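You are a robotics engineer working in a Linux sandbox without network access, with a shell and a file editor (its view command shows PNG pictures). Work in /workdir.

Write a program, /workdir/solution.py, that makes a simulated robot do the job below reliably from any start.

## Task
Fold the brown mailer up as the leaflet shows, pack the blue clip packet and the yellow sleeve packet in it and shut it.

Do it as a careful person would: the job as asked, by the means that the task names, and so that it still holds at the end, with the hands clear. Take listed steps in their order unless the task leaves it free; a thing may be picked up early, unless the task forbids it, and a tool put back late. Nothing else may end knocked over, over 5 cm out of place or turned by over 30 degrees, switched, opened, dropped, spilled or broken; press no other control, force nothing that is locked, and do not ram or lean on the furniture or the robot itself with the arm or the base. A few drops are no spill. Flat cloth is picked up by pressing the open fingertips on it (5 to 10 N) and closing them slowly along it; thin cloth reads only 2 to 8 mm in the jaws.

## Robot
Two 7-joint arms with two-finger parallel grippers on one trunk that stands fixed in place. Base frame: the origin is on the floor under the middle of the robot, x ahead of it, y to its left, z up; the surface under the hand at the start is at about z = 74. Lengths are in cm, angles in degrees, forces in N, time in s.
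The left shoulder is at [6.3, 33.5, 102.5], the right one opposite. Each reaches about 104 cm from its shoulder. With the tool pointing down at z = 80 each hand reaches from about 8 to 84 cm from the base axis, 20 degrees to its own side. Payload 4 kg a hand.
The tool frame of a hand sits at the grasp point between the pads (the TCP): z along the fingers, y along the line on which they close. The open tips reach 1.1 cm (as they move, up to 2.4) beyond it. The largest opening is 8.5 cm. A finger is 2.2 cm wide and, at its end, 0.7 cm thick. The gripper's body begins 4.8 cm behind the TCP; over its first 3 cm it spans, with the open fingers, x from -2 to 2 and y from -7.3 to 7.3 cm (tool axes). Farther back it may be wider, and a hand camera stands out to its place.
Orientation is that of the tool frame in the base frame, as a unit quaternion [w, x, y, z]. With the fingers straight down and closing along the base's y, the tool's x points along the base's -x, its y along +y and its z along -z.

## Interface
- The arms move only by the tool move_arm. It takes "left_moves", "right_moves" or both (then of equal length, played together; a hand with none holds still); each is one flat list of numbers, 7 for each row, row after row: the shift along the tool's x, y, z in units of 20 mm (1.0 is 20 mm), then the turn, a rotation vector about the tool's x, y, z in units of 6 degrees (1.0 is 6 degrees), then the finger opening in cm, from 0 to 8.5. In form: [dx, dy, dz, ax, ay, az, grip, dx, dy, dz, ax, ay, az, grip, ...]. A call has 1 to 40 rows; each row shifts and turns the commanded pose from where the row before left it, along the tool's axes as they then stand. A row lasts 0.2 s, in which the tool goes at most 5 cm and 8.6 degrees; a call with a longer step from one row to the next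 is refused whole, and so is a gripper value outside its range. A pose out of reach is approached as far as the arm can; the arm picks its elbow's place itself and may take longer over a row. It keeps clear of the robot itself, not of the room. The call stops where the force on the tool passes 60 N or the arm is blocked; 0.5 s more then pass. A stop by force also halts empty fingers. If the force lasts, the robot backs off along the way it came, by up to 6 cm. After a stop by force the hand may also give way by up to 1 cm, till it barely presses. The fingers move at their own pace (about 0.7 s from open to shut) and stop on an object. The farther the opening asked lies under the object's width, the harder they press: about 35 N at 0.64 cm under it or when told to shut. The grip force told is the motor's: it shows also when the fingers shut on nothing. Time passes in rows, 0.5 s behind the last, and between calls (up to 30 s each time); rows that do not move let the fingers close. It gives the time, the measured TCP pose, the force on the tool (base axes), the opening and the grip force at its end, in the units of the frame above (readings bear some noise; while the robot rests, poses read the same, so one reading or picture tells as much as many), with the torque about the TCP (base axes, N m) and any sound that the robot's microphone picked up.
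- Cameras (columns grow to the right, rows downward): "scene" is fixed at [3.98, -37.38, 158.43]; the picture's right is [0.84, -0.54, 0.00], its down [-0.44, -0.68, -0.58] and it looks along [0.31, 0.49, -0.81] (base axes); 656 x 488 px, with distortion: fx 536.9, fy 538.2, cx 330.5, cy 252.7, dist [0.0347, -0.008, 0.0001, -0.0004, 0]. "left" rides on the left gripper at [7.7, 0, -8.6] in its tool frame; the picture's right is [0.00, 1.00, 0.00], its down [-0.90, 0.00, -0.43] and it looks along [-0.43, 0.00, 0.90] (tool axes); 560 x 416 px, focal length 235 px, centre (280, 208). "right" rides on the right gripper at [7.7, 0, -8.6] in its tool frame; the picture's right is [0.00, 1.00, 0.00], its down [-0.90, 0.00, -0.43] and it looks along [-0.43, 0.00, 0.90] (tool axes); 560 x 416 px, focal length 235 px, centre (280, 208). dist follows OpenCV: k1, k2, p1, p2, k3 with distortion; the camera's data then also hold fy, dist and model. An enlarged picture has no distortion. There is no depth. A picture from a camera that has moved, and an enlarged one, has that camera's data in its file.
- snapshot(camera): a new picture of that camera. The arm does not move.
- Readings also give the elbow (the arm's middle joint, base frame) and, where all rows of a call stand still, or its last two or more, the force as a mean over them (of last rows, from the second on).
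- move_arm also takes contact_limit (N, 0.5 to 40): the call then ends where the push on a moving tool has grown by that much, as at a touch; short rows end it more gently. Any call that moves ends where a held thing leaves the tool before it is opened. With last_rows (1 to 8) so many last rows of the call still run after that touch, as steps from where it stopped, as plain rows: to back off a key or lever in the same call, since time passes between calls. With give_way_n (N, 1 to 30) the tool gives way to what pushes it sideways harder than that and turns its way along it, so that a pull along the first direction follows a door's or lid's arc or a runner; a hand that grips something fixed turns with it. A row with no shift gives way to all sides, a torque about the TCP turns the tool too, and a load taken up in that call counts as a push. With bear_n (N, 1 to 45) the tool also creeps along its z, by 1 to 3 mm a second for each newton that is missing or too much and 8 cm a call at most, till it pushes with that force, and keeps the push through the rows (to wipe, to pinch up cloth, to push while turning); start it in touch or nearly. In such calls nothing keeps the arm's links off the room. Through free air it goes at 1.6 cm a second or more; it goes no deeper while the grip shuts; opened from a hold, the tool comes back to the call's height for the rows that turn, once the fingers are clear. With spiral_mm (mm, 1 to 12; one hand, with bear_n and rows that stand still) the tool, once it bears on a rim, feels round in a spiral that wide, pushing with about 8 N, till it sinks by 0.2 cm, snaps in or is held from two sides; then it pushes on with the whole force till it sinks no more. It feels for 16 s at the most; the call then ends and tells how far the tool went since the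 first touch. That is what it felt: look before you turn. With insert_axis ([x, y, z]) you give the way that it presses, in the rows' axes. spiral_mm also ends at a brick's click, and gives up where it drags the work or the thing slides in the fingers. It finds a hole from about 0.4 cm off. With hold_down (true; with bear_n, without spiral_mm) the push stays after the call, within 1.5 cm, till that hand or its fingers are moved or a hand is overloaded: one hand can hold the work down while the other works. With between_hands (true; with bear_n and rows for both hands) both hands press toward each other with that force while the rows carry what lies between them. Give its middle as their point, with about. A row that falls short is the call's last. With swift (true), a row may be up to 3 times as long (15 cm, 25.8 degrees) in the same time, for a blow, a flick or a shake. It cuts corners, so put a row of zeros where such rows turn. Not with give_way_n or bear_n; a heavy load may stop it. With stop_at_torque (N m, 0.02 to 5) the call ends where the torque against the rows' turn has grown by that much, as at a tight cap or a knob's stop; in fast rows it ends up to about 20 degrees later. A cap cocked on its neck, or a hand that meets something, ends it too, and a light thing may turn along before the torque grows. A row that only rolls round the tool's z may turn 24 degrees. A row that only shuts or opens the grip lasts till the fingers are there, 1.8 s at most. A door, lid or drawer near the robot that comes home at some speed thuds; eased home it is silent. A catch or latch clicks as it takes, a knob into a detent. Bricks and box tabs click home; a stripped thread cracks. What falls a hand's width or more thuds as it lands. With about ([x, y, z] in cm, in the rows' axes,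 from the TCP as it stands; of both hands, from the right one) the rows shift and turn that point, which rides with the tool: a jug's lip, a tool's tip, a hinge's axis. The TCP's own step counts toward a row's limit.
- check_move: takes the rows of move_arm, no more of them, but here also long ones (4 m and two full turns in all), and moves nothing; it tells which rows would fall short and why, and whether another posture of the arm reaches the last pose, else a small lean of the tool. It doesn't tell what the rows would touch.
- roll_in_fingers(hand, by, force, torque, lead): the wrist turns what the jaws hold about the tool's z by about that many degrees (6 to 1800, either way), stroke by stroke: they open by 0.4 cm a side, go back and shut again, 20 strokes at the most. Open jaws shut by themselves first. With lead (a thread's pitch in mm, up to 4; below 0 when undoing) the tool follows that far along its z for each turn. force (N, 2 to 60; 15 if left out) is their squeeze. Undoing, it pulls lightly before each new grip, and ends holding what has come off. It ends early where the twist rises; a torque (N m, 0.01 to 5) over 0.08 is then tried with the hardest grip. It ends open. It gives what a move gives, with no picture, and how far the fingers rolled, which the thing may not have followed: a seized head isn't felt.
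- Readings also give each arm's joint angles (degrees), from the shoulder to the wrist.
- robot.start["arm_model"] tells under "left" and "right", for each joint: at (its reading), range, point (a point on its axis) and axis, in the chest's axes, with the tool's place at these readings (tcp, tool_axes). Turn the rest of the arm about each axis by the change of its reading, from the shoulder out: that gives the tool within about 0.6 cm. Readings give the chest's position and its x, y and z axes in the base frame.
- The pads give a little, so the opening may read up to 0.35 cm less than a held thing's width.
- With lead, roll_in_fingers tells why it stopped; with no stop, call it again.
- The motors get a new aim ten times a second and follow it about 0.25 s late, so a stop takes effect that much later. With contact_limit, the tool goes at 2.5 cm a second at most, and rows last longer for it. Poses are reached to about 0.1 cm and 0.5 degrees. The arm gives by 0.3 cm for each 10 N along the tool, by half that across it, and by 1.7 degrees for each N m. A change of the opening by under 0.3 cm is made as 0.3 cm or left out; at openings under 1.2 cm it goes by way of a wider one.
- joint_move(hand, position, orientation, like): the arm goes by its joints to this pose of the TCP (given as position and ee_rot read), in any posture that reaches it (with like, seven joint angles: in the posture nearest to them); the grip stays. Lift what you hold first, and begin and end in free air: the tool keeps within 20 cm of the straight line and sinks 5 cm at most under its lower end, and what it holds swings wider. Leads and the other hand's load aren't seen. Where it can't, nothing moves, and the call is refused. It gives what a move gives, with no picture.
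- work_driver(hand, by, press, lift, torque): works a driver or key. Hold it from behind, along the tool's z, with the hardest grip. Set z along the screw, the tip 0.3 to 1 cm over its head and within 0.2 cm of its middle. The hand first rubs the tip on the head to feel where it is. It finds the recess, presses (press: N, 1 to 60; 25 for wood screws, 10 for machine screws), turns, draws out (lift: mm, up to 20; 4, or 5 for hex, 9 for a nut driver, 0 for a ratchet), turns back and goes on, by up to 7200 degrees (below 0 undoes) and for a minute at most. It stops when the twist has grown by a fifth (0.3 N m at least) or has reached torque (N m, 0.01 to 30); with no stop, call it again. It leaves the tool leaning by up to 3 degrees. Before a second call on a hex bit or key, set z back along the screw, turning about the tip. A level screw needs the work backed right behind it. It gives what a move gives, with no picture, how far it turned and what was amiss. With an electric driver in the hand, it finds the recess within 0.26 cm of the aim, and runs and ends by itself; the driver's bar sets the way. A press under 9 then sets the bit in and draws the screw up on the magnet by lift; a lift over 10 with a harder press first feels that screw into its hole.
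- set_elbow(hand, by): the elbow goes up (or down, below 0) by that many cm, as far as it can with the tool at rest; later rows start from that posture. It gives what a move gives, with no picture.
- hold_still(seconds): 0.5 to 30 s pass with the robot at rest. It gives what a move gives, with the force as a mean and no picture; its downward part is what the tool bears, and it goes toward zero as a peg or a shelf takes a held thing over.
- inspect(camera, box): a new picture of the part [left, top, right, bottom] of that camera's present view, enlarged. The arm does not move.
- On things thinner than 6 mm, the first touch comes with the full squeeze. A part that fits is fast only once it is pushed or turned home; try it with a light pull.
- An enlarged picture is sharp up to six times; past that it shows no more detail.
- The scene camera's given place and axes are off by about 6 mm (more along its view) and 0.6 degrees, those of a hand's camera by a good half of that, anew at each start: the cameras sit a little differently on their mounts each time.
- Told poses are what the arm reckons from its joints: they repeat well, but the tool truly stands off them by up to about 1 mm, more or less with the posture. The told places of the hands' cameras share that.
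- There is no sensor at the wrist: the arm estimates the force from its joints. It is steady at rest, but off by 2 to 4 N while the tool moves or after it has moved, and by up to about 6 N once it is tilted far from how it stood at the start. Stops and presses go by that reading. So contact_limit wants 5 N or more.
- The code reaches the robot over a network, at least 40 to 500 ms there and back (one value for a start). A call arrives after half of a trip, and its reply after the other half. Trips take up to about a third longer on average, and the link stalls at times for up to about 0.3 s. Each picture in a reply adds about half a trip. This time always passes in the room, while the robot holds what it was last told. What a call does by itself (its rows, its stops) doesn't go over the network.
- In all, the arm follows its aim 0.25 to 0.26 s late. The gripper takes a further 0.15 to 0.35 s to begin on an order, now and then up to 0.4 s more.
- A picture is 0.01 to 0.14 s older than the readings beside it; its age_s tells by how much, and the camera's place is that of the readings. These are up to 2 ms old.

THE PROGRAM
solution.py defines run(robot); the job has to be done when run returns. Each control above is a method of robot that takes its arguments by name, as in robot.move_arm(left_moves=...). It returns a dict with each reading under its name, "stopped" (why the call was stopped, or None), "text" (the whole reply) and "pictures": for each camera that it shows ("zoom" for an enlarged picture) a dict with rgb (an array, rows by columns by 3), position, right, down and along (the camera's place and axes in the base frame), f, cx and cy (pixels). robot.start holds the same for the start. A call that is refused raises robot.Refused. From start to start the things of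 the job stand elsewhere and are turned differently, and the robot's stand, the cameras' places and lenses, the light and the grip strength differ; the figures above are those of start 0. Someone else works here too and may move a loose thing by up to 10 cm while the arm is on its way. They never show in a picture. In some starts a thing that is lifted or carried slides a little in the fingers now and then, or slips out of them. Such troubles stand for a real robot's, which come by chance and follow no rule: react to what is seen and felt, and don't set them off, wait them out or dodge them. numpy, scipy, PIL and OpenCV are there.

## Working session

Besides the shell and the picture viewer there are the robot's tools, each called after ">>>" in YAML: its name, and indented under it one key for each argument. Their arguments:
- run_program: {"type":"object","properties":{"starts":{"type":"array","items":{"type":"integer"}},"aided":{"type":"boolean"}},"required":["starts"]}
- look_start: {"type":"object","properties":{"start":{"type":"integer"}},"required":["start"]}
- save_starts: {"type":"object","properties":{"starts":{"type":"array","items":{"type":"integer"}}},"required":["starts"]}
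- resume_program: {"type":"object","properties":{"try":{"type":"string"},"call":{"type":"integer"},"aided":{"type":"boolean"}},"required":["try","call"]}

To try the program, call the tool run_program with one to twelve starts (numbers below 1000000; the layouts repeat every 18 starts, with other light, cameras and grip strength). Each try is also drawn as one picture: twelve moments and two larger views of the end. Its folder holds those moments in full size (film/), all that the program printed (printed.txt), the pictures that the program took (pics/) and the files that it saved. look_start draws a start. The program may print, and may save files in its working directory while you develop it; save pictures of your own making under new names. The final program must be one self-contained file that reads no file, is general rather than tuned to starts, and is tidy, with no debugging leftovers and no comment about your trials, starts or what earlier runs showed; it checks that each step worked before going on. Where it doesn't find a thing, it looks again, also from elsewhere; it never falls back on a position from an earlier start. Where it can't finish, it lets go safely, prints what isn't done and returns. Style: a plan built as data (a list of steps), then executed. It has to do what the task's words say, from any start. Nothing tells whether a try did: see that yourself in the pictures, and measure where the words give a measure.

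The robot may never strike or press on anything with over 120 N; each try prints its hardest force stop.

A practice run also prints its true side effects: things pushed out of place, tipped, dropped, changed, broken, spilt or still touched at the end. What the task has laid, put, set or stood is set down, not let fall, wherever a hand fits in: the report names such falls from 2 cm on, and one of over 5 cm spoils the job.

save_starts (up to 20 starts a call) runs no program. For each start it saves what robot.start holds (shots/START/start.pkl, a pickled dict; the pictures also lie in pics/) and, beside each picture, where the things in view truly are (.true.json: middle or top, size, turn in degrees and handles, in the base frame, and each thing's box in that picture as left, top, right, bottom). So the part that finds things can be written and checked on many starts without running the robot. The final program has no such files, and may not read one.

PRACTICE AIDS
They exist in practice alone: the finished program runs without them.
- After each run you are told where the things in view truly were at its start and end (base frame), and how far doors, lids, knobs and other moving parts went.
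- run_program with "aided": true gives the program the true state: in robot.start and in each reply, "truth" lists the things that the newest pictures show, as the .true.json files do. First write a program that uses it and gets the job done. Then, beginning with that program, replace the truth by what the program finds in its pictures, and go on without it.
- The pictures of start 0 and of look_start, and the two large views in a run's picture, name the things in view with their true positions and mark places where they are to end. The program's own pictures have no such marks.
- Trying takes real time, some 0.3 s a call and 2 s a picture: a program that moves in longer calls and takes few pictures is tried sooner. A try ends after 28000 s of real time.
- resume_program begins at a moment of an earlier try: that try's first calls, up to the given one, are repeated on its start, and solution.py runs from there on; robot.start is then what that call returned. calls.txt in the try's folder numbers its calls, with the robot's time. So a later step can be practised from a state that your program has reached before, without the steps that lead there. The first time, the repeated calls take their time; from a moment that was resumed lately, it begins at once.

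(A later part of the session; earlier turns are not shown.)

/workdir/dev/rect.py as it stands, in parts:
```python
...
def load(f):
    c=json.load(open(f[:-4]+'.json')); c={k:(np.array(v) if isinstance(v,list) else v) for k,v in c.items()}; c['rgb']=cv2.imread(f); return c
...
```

View /workdir/tmp/m.png

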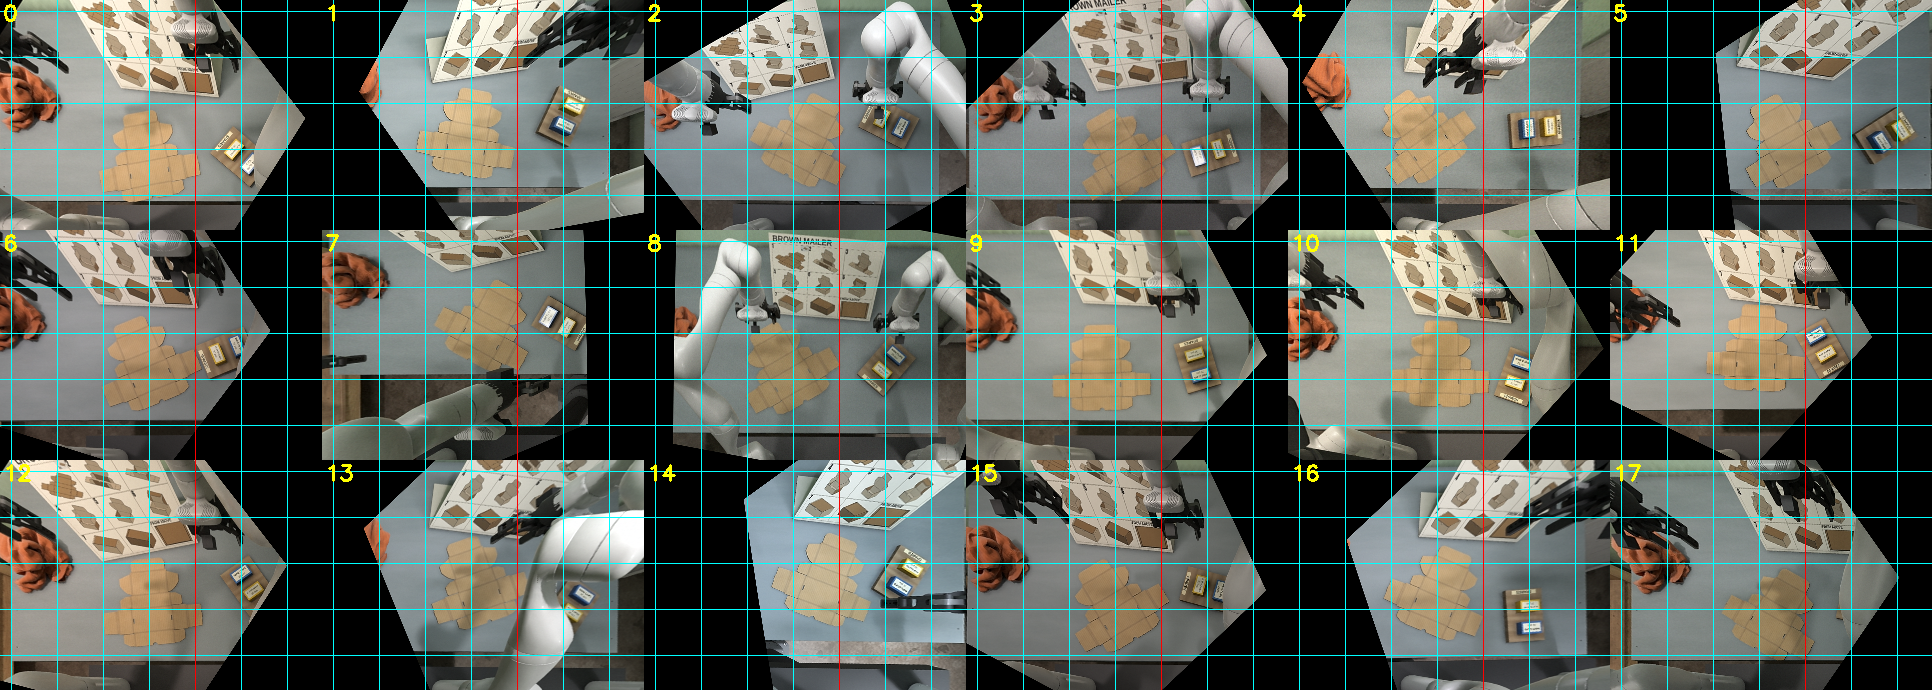

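```bash
cd /workdir && ls && cat dev/base.py && cat dev/tail.py && cat mk.sh
```

```text
__pycache__
dev
mk.sh
pics
runs
shots
solution.py
start0
tmp
import numpy as np, cv2, json, pickle
from scipy.spatial.transform import Rotation as Rot, Slerp
np.set_printoptions(precision=2, suppress=True, linewidth=160)
HANDS=('left','right')
def unit(v):
    v=np.asarray(v,float); return v/np.linalg.norm(v)
def rot(axis,deg):
    return Rot.from_rotvec(unit(axis)*np.radians(deg)).as_matrix()
X,Y,Z=np.eye(3)
DOWN=np.diag([-1.,1,-1])
def reach(w):
    "how far the tips stand beyond the TCP at opening w"
    return np.sqrt(5.75**2-(w/2-0.57)**2)-3.32
def qmat(q): return Rot.from_quat([q[1],q[2],q[3],q[0]]).as_matrix()
def matq(R):
    q=Rot.from_matrix(R).as_quat(); return [q[3],q[0],q[1],q[2]]
def fmt(v,n=2): return '('+','.join(f'{x:.{n}f}' for x in v)+')'
class Quit(Exception): pass
class P:
    def __init__(s,p,R,g): s.p=np.array(p,float); s.R=np.array(R,float); s.g=float(g)
    def tip(s): return s.p+s.R[:,2]*reach(s.g)
    def moved(s,d): return P(s.p+np.asarray(d,float),s.R,s.g)
    def __repr__(s): return f'P(tip={s.tip()},z={s.R[:,2]},x={s.R[:,0]},g={s.g:.2f})'
def tipat(t,R,g): return P(np.asarray(t,float)-np.asarray(R)[:,2]*reach(g),R,g)
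def between(a,b,t):
    w=Rot.from_matrix(a.R.T@b.R).as_rotvec()
    R=a.R@Rot.from_rotvec(w*t).as_matrix(); g=a.g+(b.g-a.g)*t
    return tipat(a.tip()+(b.tip()-a.tip())*t,R,g)
def nrows(a,b,step,turn):
    ang=np.degrees(Rot.from_matrix(a.R.T@b.R).magnitude())
    return max(1,int(np.ceil(max(np.linalg.norm(b.p-a.p)/step,np.linalg.norm(b.tip()-a.tip())/step,ang/turn,abs(a.g-b.g)/2.2)-1e-6)))
def encode(a,seq):
    out=[]
    for b in seq:
        out+=list(a.R.T@(b.p-a.p)/2)+list(np.degrees(Rot.from_matrix(a.R.T@b.R).as_rotvec())/6)+[min(8.5,max(0,b.g))]
        a=b
    return [float(x) for x in out]
class Bot:
    def __init__(s,robot):
        s.r=robot; s.last=dict(robot.start); s.n=0; s.T={}; s.cmd={}; s.pics={}
        s.note(robot.start)
        for h in HANDS: s.cmd[h]=s.meas(h)
    def meas(s,h):
        return P(s.last[h+'_position'],qmat(s.last[h+'_ee_rot']),min(8.5,max(0,s.last[h+'_grip_width'])))
    def sync(s,h):
        g=s.cmd[h].g; s.cmd[h]=s.meas(h); s.cmd[h].g=g
    def note(s,r):
        s.last.update(r); s.pics.update(r.get('pictures') or {})
        t=r.get('truth')
        s.seen=[]
        if t:
            for x in (t['things'] if isinstance(t,dict) else t): s.T[x['name']]=x; s.seen.append(x['name'])
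        return r
    def call(s,name,**k):
        s.n+=1
        return s.note(getattr(s.r,name)(**k))
    def go(s,left=None,right=None,step=3.5,turn=7.5,wait=0,**k):
        W={h:(w if isinstance(w,list) else [w]) for h,w in (('left',left),('right',right)) if w is not None}
        m=max(len(w) for w in W.values())
        for h in W: W[h]=W[h]+[W[h][-1]]*(m-len(W[h]))
        seq={h:[] for h in W}; cur={h:s.cmd[h] for h in W}
        for i in range(m):
            n=max(nrows(cur[h],W[h][i],step,turn) for h in W)
            for h in W:
                seq[h]+=[between(cur[h],W[h][i],(j+1)/n) for j in range(n)]; cur[h]=W[h][i]
        for h in W: seq[h]+=[cur[h]]*wait
        N=len(seq[h])
        for i in range(0,N,40):
            r=s.call('move_arm',**{h+'_moves':encode(s.cmd[h],seq[h][i:i+40]) for h in W},**k)
            for h in W: s.cmd[h]=seq[h][i:i+40][-1]
            odd=[l for l in r['text'].split('\n') if not l.startswith(('time','left_','right_','chest','left joints','right joints'))]
            if odd and not r['stopped']: print('  NOTE',s.n,' / '.join(odd)[:330])
            if not r['stopped'] and 'bear_n' not in k and max(np.linalg.norm(s.meas(h).p-s.cmd[h].p) for h in W)>2.5:
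                s.show('SHORT'); print({h:s.last[h+'_joint angles'] for h in W}); raise Quit
            if r['stopped'] or 'bear_n' in k:
                if r['stopped']: print('  STOP',s.n,r['stopped'][:90])
                for h in W: s.sync(h)
                if r['stopped']: break
        return r
    def angles(s):
        ab=lambda n:''.join(w[0] for w in n.split()[2:]).upper() if len(n.split())>3 else n.split()[2]
        return ' '.join(f"{ab(n)}={s.T[n]['now']:.0f}" for n in sorted(s.seen) if abs(s.T[n].get('now',0))>=0.5)
    def show(s,tag='',hands=HANDS):
        o=f"[{s.n}] {tag} t={s.last['time']:.0f}"
        for h in hands:
            m=s.meas(h); o+=f" |{h[0]} {fmt(s.loc(m.tip()))} e{fmt(s.M.T@(m.p-s.cmd[h].p))} F{fmt(s.M.T@np.array(s.last[h+'_force']),0)} w{s.last[h+'_grip_width']:.1f}"
        if s.seen:
            m=s.T.get('brown mailer') if 'brown mailer' in s.seen else None
            o+=' '+(f"M{fmt(s.loc(m['centre']),1)} y{m['yaw']:.0f} t{m['tilt']} " if m else '')+s.angles()
        print(o)
    O=np.array([0,0,74.]); M=np.eye(3)
    def frame(s,c,yaw): s.O=np.array([c[0],c[1],74.]); s.M=rot(Z,yaw)
    def true_frame(s):
        m=s.T['brown mailer']; s.frame(m['centre'],m['yaw']+90)
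    def loc(s,p): return s.M.T@(np.asarray(p,float)-s.O)
    def at(s,t,R=DOWN,g=0): return tipat(s.O+s.M@np.asarray(t,float),s.M@R,g)
    def zoom(s,p,size,cam='scene'):
        "enlarged picture around a point of the mailer's frame"
        c=s.pics[cam]; d=s.O+s.M@np.asarray(p,float)-c['position']; z=d@c['along']
        x=c['cx']+c['f']*(d@c['right'])/z; y=c['cy']+c['f']*(d@c['down'])/z; h=c['f']*size/z/2
        H,Wd=c['rgb'].shape[:2]
        return s.call('inspect',camera=cam,box=[int(max(0,x-h)),int(max(0,y-h*.75)),int(min(Wd,x+h)),int(min(H,y+h*.75))])
    def put(s,q,t,R,g):
        "pose that has the point q (tool axes, z from the tips' end) at t (mailer's frame)"
        return s.at(np.asarray(t,float)-R@np.asarray(q,float),R,g)
    def hold(s,h,n): return s.go(**{h:s.cmd[h]},wait=2,bear_n=n,hold_down=True,insert_axis=list(s.cmd[h].R.T@-Z))
def cs(a): return np.cos(np.radians(a))
def sn(a): return np.sin(np.radians(a))
def run(robot):
    try: main(Bot(robot))
    except Quit: pass
#!/bin/bash
cd /workdir; cat dev/base.py "$@" dev/tail.py > solution.py; python3 -m py_compile solution.py
```

```bash
cd /workdir && cat dev/e3.py && cat dev/rect.py && cat dev/mont.py && ls dev runs && cat shots/10/pics/*scene*.true.json | head -150
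```

```text
def main(b):
    b.true_frame()
    RL=rot(X,-30)@DOWN
    b.go(left=[b.cmd['left'].moved([0,0,2]),b.at([1.0,4,3],RL),b.at([1.0,4,1.0],RL)])
    b.hold('left',20)
    w=0; q=[-1.1,0,0]; v=-5
    def R(lean): return rot(Y,-lean)@DOWN
    def arc(a,r=4.8): return b.put(q,[-5.16-r*cs(a)-.14*sn(a),v,.14+r*sn(a)-.14*cs(a)],R(np.clip(a-15,0,40)),w)
    b.go(right=[b.put(q,[-12,v,2],R(0),w),b.put(q,[-11.5,v,0.1],R(0),w)])
    b.go(right=[b.put(q,[-10.4,v,0.1],R(0),w),arc(15,5.1),arc(25,5),arc(35)],step=1)
    a0=35
    for a1 in (45,60,90,105,120,135):
        b.go(right=[arc(a) for a in range(a0,a1+1,5)],wait=2); b.show(f'at{a1}',['right'])
        a0=a1-40
        b.go(right=[arc(a) for a in range(a1,max(a0,15)-1,-5)],wait=2); b.show(f'back',['right'])
        a0=max(a0,15)
    b.call('hold_still',seconds=20); b.show('later')
    b.call('snapshot',camera='left')
import json,cv2,numpy as np
def load(f):
    c=json.load(open(f[:-4]+'.json')); c={k:(np.array(v) if isinstance(v,list) else v) for k,v in c.items()}; c['rgb']=cv2.imread(f); return c
def proj(c,p):
    d=p-c['position']; z=d@c['along']; x=d@c['right']/z; y=d@c['down']/z
    if 'dist' in c:
        k1,k2,p1,p2,k3=c['dist']; r=x*x+y*y; s=1+k1*r+k2*r*r+k3*r**3
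        x,y=x*s+2*p1*x*y+p2*(r+2*x*x),y*s+p1*(r+2*y*y)+2*p2*x*y
    return c['cx']+c['f']*x,c['cy']+c.get('fy',c['f'])*y
def rect(c,O,yaw,ur,vr,s,z=74.3):
    u,v=np.meshgrid(np.arange(ur[1],ur[0],-1/s),np.arange(vr[1],vr[0],-1/s),indexing='ij')
    a=np.radians(yaw); p=np.stack([O[0]+u*np.cos(a)-v*np.sin(a),O[1]+u*np.sin(a)+v*np.cos(a),u*0+z],-1)
    x,y=proj(c,p); return cv2.remap(c['rgb'],x.astype('f')-.5,y.astype('f')-.5,cv2.INTER_CUBIC)
def grid(im,ur,vr,s):
    o=im.copy()
    for u in range(int(ur[0]),int(ur[1])+1):
        y=int(round((ur[1]-u)*s)); cv2.line(o,(0,y),(im.shape[1],y),(255,0,0),1); cv2.putText(im,str(u),(0,y),0,.4,(0,0,255))
    for v in range(int(vr[0]),int(vr[1])+1):
        x=int(round((vr[1]-v)*s)); cv2.line(o,(x,0),(x,im.shape[0]),(255,0,0),1); cv2.putText(im,str(v),(x,12),0,.4,(0,0,255))
    return cv2.addWeighted(im,.8,o,.2,0)
#!/usr/bin/env python3
# mont.py run [pattern] [cols] [width] -> tmp/m.png
import sys,glob,cv2,numpy as np,os
run=sys.argv[1]
if run=='last': run=sorted(glob.glob('/workdir/runs/*'),key=os.path.getmtime)[-1]
elif not os.path.isdir(run): run=glob.glob(f'/workdir/runs/{int(run):03d}_*')[0]
pat=sys.argv[2] if len(sys.argv)>2 else '*'
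cols=int(sys.argv[3]) if len(sys.argv)>3 else 3
W=int(sys.argv[4]) if len(sys.argv)>4 else 500
fs=[]
for p in pat.split(','):
    fs+=[f for f in sorted(glob.glob(f'{run}/{p}.png' if '/' in p else f'{run}/pics/{p}.png')) if not os.path.basename(f).startswith('000') or p.startswith('000')]
H=int(W*0.745); ims=[]
for f in fs:
    im=cv2.imread(f); im=cv2.resize(im,(W,H),interpolation=cv2.INTER_AREA)
    g=im.mean()
    if g<95: im=np.clip(im*(95/g),0,255).astype(np.uint8)
    cv2.putText(im,os.path.basename(f)[:-4],(4,16),0,0.55,(0,255,255),1,cv2.LINE_AA); ims.append(im)
cols=min(cols,len(ims))
while len(ims)%cols: ims.append(np.zeros_like(ims[0]))
cv2.imwrite('/workdir/tmp/m.png',np.vstack([np.hstack(ims[i:i+cols]) for i in range(0,len(ims),cols)]))
print(run,len(fs))
dev:
base.py
e1.py
e2.py
e3.py
mont.py
rect.py
tail.py

runs:
002_start8
003_start8
004_start10
005_start1
006_start11
007_start11
008_start11
009_start11
010_start10
011_start10
012_start10
013_start10
014_start10
015_start10
{"time_s": 0.0, "things": [{"name": "brown mailer", "centre": [39.0, 18.6, 74.1], "size": [17.6, 10.3, 0.3], "yaw": -91.0, "tilt": 0, "foot_top_z": [74.0, 74.3], "box": [249, 234, 345, 314]}, {"name": "blue clip packet", "centre": [45.9, -17.6, 76.2], "size": [8.2, 5.0, 1.7], "yaw": -109.0, "tilt": 0, "foot_top_z": [75.4, 77.1], "box": [433, 340, 482, 391]}, {"name": "brown mailer inside", "top": [39.4, 18.6, 74.3], "size": [13.2, 7.6], "yaw": -91.0}, {"name": "yellow sleeve packet", "centre": [37.4, -14.7, 76.2], "size": [7.8, 4.6, 1.7], "yaw": -109.0, "tilt": 0, "foot_top_z": [75.4, 77.1], "box": [390, 358, 435, 409]}, {"name": "brown mailer left lid wing", "centre": [55.2, 28.3, 74.1], "handles": [[56.3, 30.3, 74.1]], "moves": "turns", "axis": [1.0, -0.01, 0.0], "pivot": [55.0, 26.1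, 74.1], "now": 0.0, "shut_open": [90.0, 0.0], "box": [311, 194, 345, 223]}, {"name": "brown mailer left back ear", "centre": [47.1, 29.3, 74.1], "handles": [[46.8, 31.0, 74.1]], "moves": "turns", "axis": [1.0, -0.01, 0.0], "pivot": [47.3, 27.0, 74.1], "now": 0.0, "shut_open": [90.0, 0.0], "box": [277, 214, 310, 234]}, {"name": "spares work board", "centre": [40.7, -15.8, 74.7], "size": [15.0, 22.0, 1.4], "yaw": -109.0, "tilt": 0, "foot_top_z": [74.0, 75.4], "box": [355, 325, 494, 442]}, {"name": "brown mailer left wall top", "centre": [39.2, 33.7, 74.1], "moves": "turns", "axis": [1.0, -0.01, 0.0], "pivot": [39.2, 33.4, 74.1], "now": -0.0, "shut_open": [90.0, 0.0], "box": [231, 218, 269, 243]}, {"name": "brown mailer left inner wall", "centre": [39.3, 36.9, 74.1], "handles": [[39.3, 39.1, 74.1]], "moves": "turns", "axis": [1.0, -0.01, 0.0], "pivot": [39.3, 34.0, 74.1], "now": -0.0, "shut_open": [90.0, 0.0], "box": [216, 204, 267, 241]}, {"name": "brown mailer left outer wall", "centre": [39.2, 30.4, 74.1], "moves": "turns", "axis": [1.0, -0.01, 0.0], "pivot": [39.2, 27.5, 74.1], "now": -0.0, "shut_open": [90.0, 0.0], "box": [231, 219, 288, 260]}, {"name": "brown mailer lid", "centre": [55.1, 18.4, 74.1], "moves": "turns", "axis": [-0.01, -1.0, 0.0], "pivot": [50.1, 18.5, 74.1], "now": -0.0, "shut_open": [90.0, 0.0], "box": [313, 201, 398, 267]}, {"name": "brown mailer back wall", "centre": [47.2, 18.5, 74.1], "moves": "turns", "axis": [-0.01, -1.0, 0.0], "pivot": [44.2, 18.6, 74.1], "now": -0.0, "shut_open": [90.0, 0.0], "box": [290, 221, 365, 284]}, {"name": "brown mailer tuck flap", "centre": [62.7, 18.3, 74.1], "handles": [[64.5, 18.3, 74.1]], "moves": "turns", "axis": [-0.01, -1.0, 0.0], "pivot": [60.0, 18.3, 74.1], "now": -0.0, "shut_open": [90.0, 0.0], "box": [350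, 194, 409, 240]}, {"name": "brown mailer left front ear", "centre": [31.2, 29.5, 74.1], "handles": [[31.6, 31.2, 74.1]], "moves": "turns", "axis": [1.0, -0.01, 0.0], "pivot": [31.0, 27.2, 74.1], "now": -0.0, "shut_open": [90.0, 0.0], "box": [220, 249, 248, 276]}, {"name": "brown mailer right inner wall", "centre": [38.8, 0.4, 74.1], "handles": [[38.8, -1.8, 74.1]], "moves": "turns", "axis": [-1.0, 0.01, 0.0], "pivot": [38.8, 3.2, 74.1], "now": -0.0, "shut_open": [90.0, 0.0], "box": [329, 307, 386, 355]}, {"name": "brown mailer right wall top", "centre": [38.8, 3.6, 74.1], "moves": "turns", "axis": [-1.0, 0.01, 0.0], "pivot": [38.8, 3.9, 74.1], "now": -0.0, "shut_open": [90.0, 0.0], "box": [327, 305, 366, 336]}]}
```

View /workdir/start0/pics/000_scene.png

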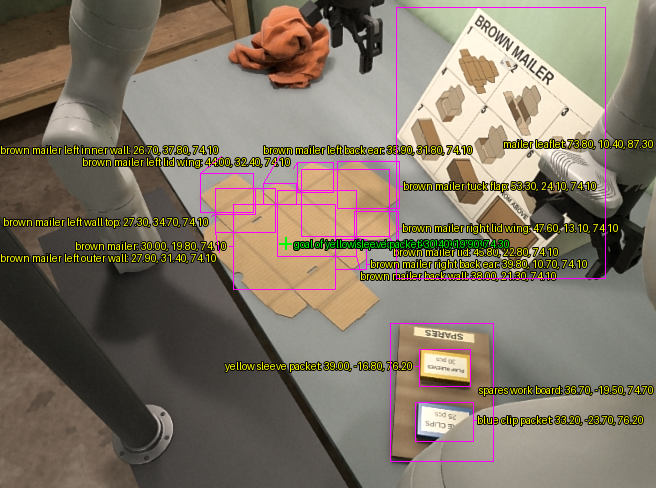

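```bash
cd /workdir && ls tmp runs/002_start8 runs/002_start8/pics runs/003_start8/pics runs/014_start10 runs/014_start10/pics && cat runs/014_start10/calls.txt | cut -c1-150 | head -40
```

```text
runs/002_start8:
calls.txt
film
film.png
pics
printed.txt
solution.py

runs/002_start8/pics:
000_left.json
000_left.png
000_right.json
000_right.png
000_scene.json
000_scene.png
001_zoom.json
001_zoom.png

runs/003_start8/pics:
000_left.json
000_left.png
000_right.json
000_right.png
000_scene.json
000_scene.png
001_zoom.json
001_zoom.png
002_zoom.json
002_zoom.png
003_zoom.json
003_zoom.png
004_zoom.json
004_zoom.png
005_zoom.json
005_zoom.png
006_zoom.json
006_zoom.png
007_zoom.json
007_zoom.png
008_zoom.json
008_zoom.png
009_zoom.json
009_zoom.png
010_zoom.json
010_zoom.png
011_zoom.json
011_zoom.png

runs/014_start10:
calls.txt
film
film.png
pics
printed.txt
solution.py

runs/014_start10/pics:
000_left.json
000_left.png
000_right.json
000_right.png
000_scene.json
000_scene.png

tmp:
geo.py
leaf.png
m.png
r1.png
r2.png
scenes0.png
scenes1.png
scenes2.png
tab.py
1 4.0 s move_arm
2 5.4 s move_arm
3 7.5 s move_arm
4 9.1 s move_arm
5 10.5 s move_arm
6 13.0 s move_arm
7 14.7 s move_arm
8 16.1 s move_arm
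9 18.6 s move_arm
10 20.2 s move_arm
11 21.6 s move_arm
```

View /workdir/tmp/leaf.png

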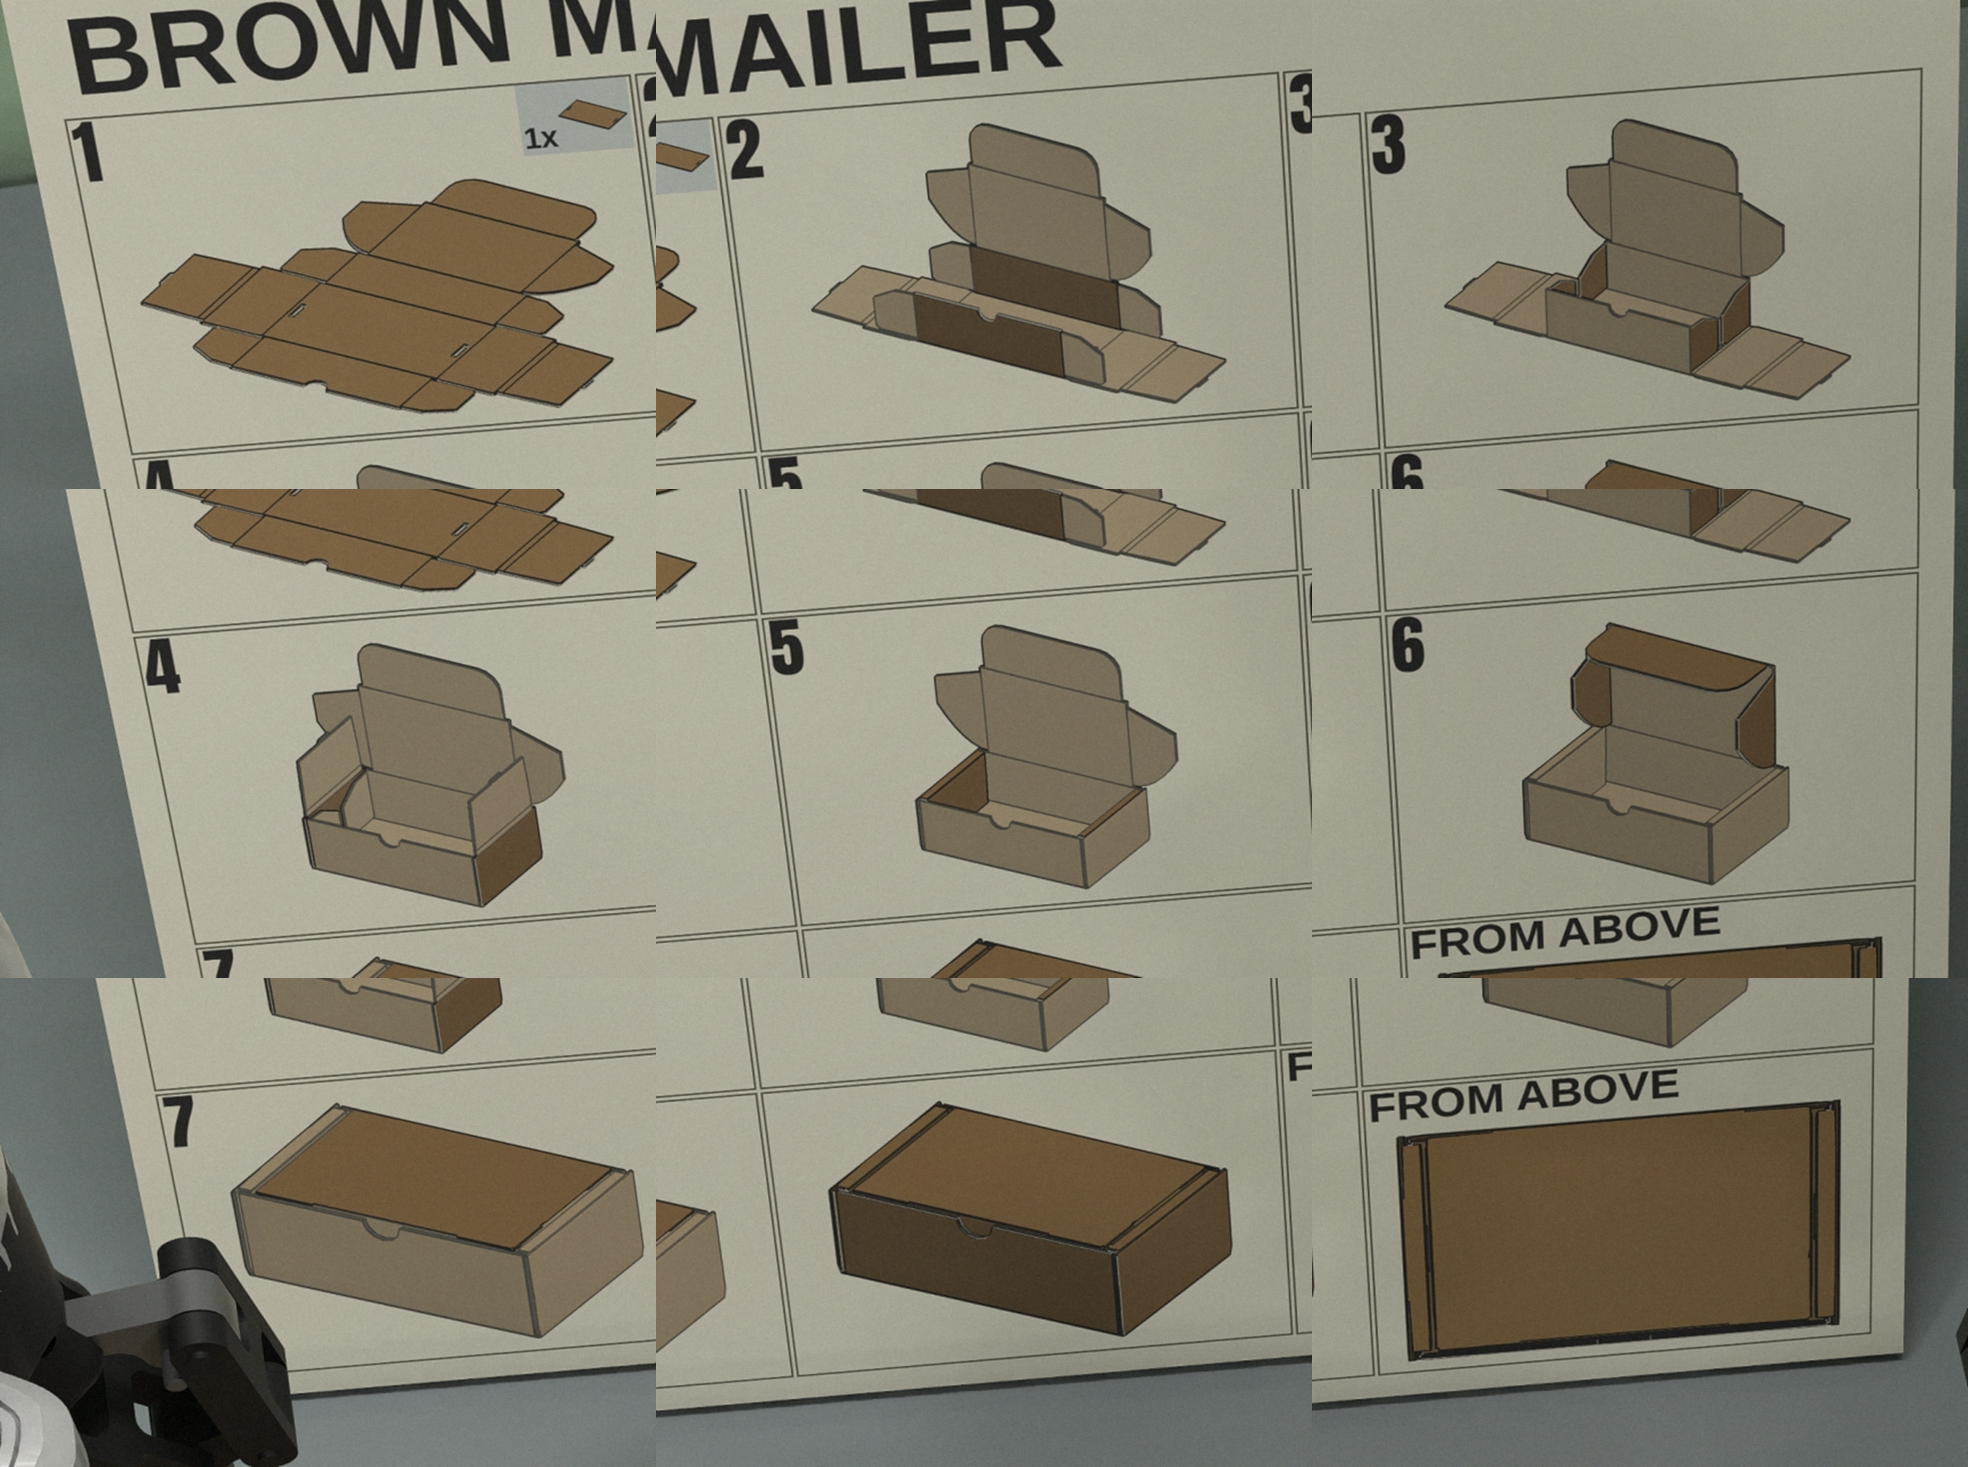

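```bash
cd /workdir && python3 dev/mont.py 3 '*zoom' 4 480 && python3 - <<'E'
import pickle,json
s=pickle.load(open('shots/10/start.pkl','rb'))
print(s.keys())
print(json.dumps(s['arm_model'],default=lambda x:x.tolist())[:3500])
print(s['text'])
E
```

```text
/workdir/runs/003_start8 11
dict_keys(['stopped', 'text', 'time', 'left_position', 'left_ee_rot', 'left_force', 'left_moment', 'left_grip_width', 'left_grip_force', 'left_joint angles', 'left_elbow', 'right_position', 'right_ee_rot', 'right_force', 'right_moment', 'right_grip_width', 'right_grip_force', 'right_joint angles', 'right_elbow', 'chest position', 'chest axes', 'pictures', 'arm_model'])
{"left": {"at": [-41.68, 47.5, -81.5, 84.2, 46.84, 87.69, 141.64], "range": [[-175.0, 175.0], [-126.0, 126.0], [-175.0, 175.0], [2.0, 145.0], [-175.0, 175.0], [-117.0, 117.0], [-175.0, 175.0]], "point": [[6.0, 33.0, -12.84], [5.64, 33.4, 0.0], [16.8, 44.19, 14.21], [28.13, 54.15, 28.89], [44.22, 40.89, 28.52], [52.52, 34.32, 28.09], [52.5, 34.3, 11.35]], "axis": [[0.0, 0.0, -1.0], [-0.665, 0.7469, 0.0], [0.5507, 0.4903, 0.6756], [0.4008, 0.5546, -0.7292], [0.7841, -0.6193, -0.0401], [0.6198, 0.7848, -0.0006], [-0.0002, -0.0005, -1.0]], "slides": [false, false, false, false, false, false, false], "tcp": [52.5, 34.29, -2.86], "tool_axes": [[-1.0, -0.001, 0.0002], [-0.001, 1.0, -0.0005], [-0.0002, -0.0005, -1.0]]}, "right": {"at": [-11.32, 32.62, -48.11, 83.49, 24.6, 74.78, 141.26], "range": [[-175.0, 175.0], [-126.0, 126.0], [-175.0, 175.0], [2.0, 145.0], [-175.0, 175.0], [-117.0, 117.0], [-175.0, 175.0]], "point": [[6.0, -33.0, -12.84], [5.89, -33.53, 0.0], [16.89, -36.38, 17.72], [27.7, -38.11, 35.69], [43.09, -25.03, 30.49], [51.06, -18.63, 27.71], [51.06, -18.61, 10.96]], "axis": [[0.0, 0.0, 1.0], [0.1963, 0.9805, 0.0],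 [-0.5286, 0.1058, -0.8422], [-0.4837, 0.7778, 0.4013], [-0.753, -0.6035, 0.2621], [-0.6255, 0.7803, -0.0004], [-0.0006, 0.0, 1.0]], "slides": [false, false, false, false, false, false, false], "tcp": [51.07, -18.61, -3.24], "tool_axes": [[-1.0, 0.0003, -0.0006], [0.0003, 1.0, 0.0], [0.0006, 0.0, -1.0]]}}
time: 0.0
left_position: [52.51, 34.3, 99.62]
left_ee_rot: [0.0, -0.001, 1.0, 0.0]
left_force: [0.0, 0.0, 0.0]
left_moment: [0.0, 0.0, 0.0]
left_grip_width: 8.51
left_grip_force: 0.0
left_joint angles: [-41.7, 47.5, -81.5, 84.2, 46.8, 87.7, 141.6]
left_elbow: [28.12, 54.19, 131.42]
right_position: [51.07, -18.62, 99.24]
right_ee_rot: [0.0, 0.0, 1.0, 0.0]
right_force: [0.0, 0.0, 0.0]
right_moment: [0.0, 0.0, 0.0]
right_grip_width: 8.51
right_grip_force: 0.2
right_joint angles: [-11.3, 32.6, -48.1, 83.5, 24.6, 74.8, 141.3]
right_elbow: [27.69, -38.1, 138.2]
chest position: [0.0, -0.01, 102.48]
chest axes: [[1.0, 0.0, 0.0], [0.0, 1.0, 0.0], [0.0, 0.0, 1.0]]
```

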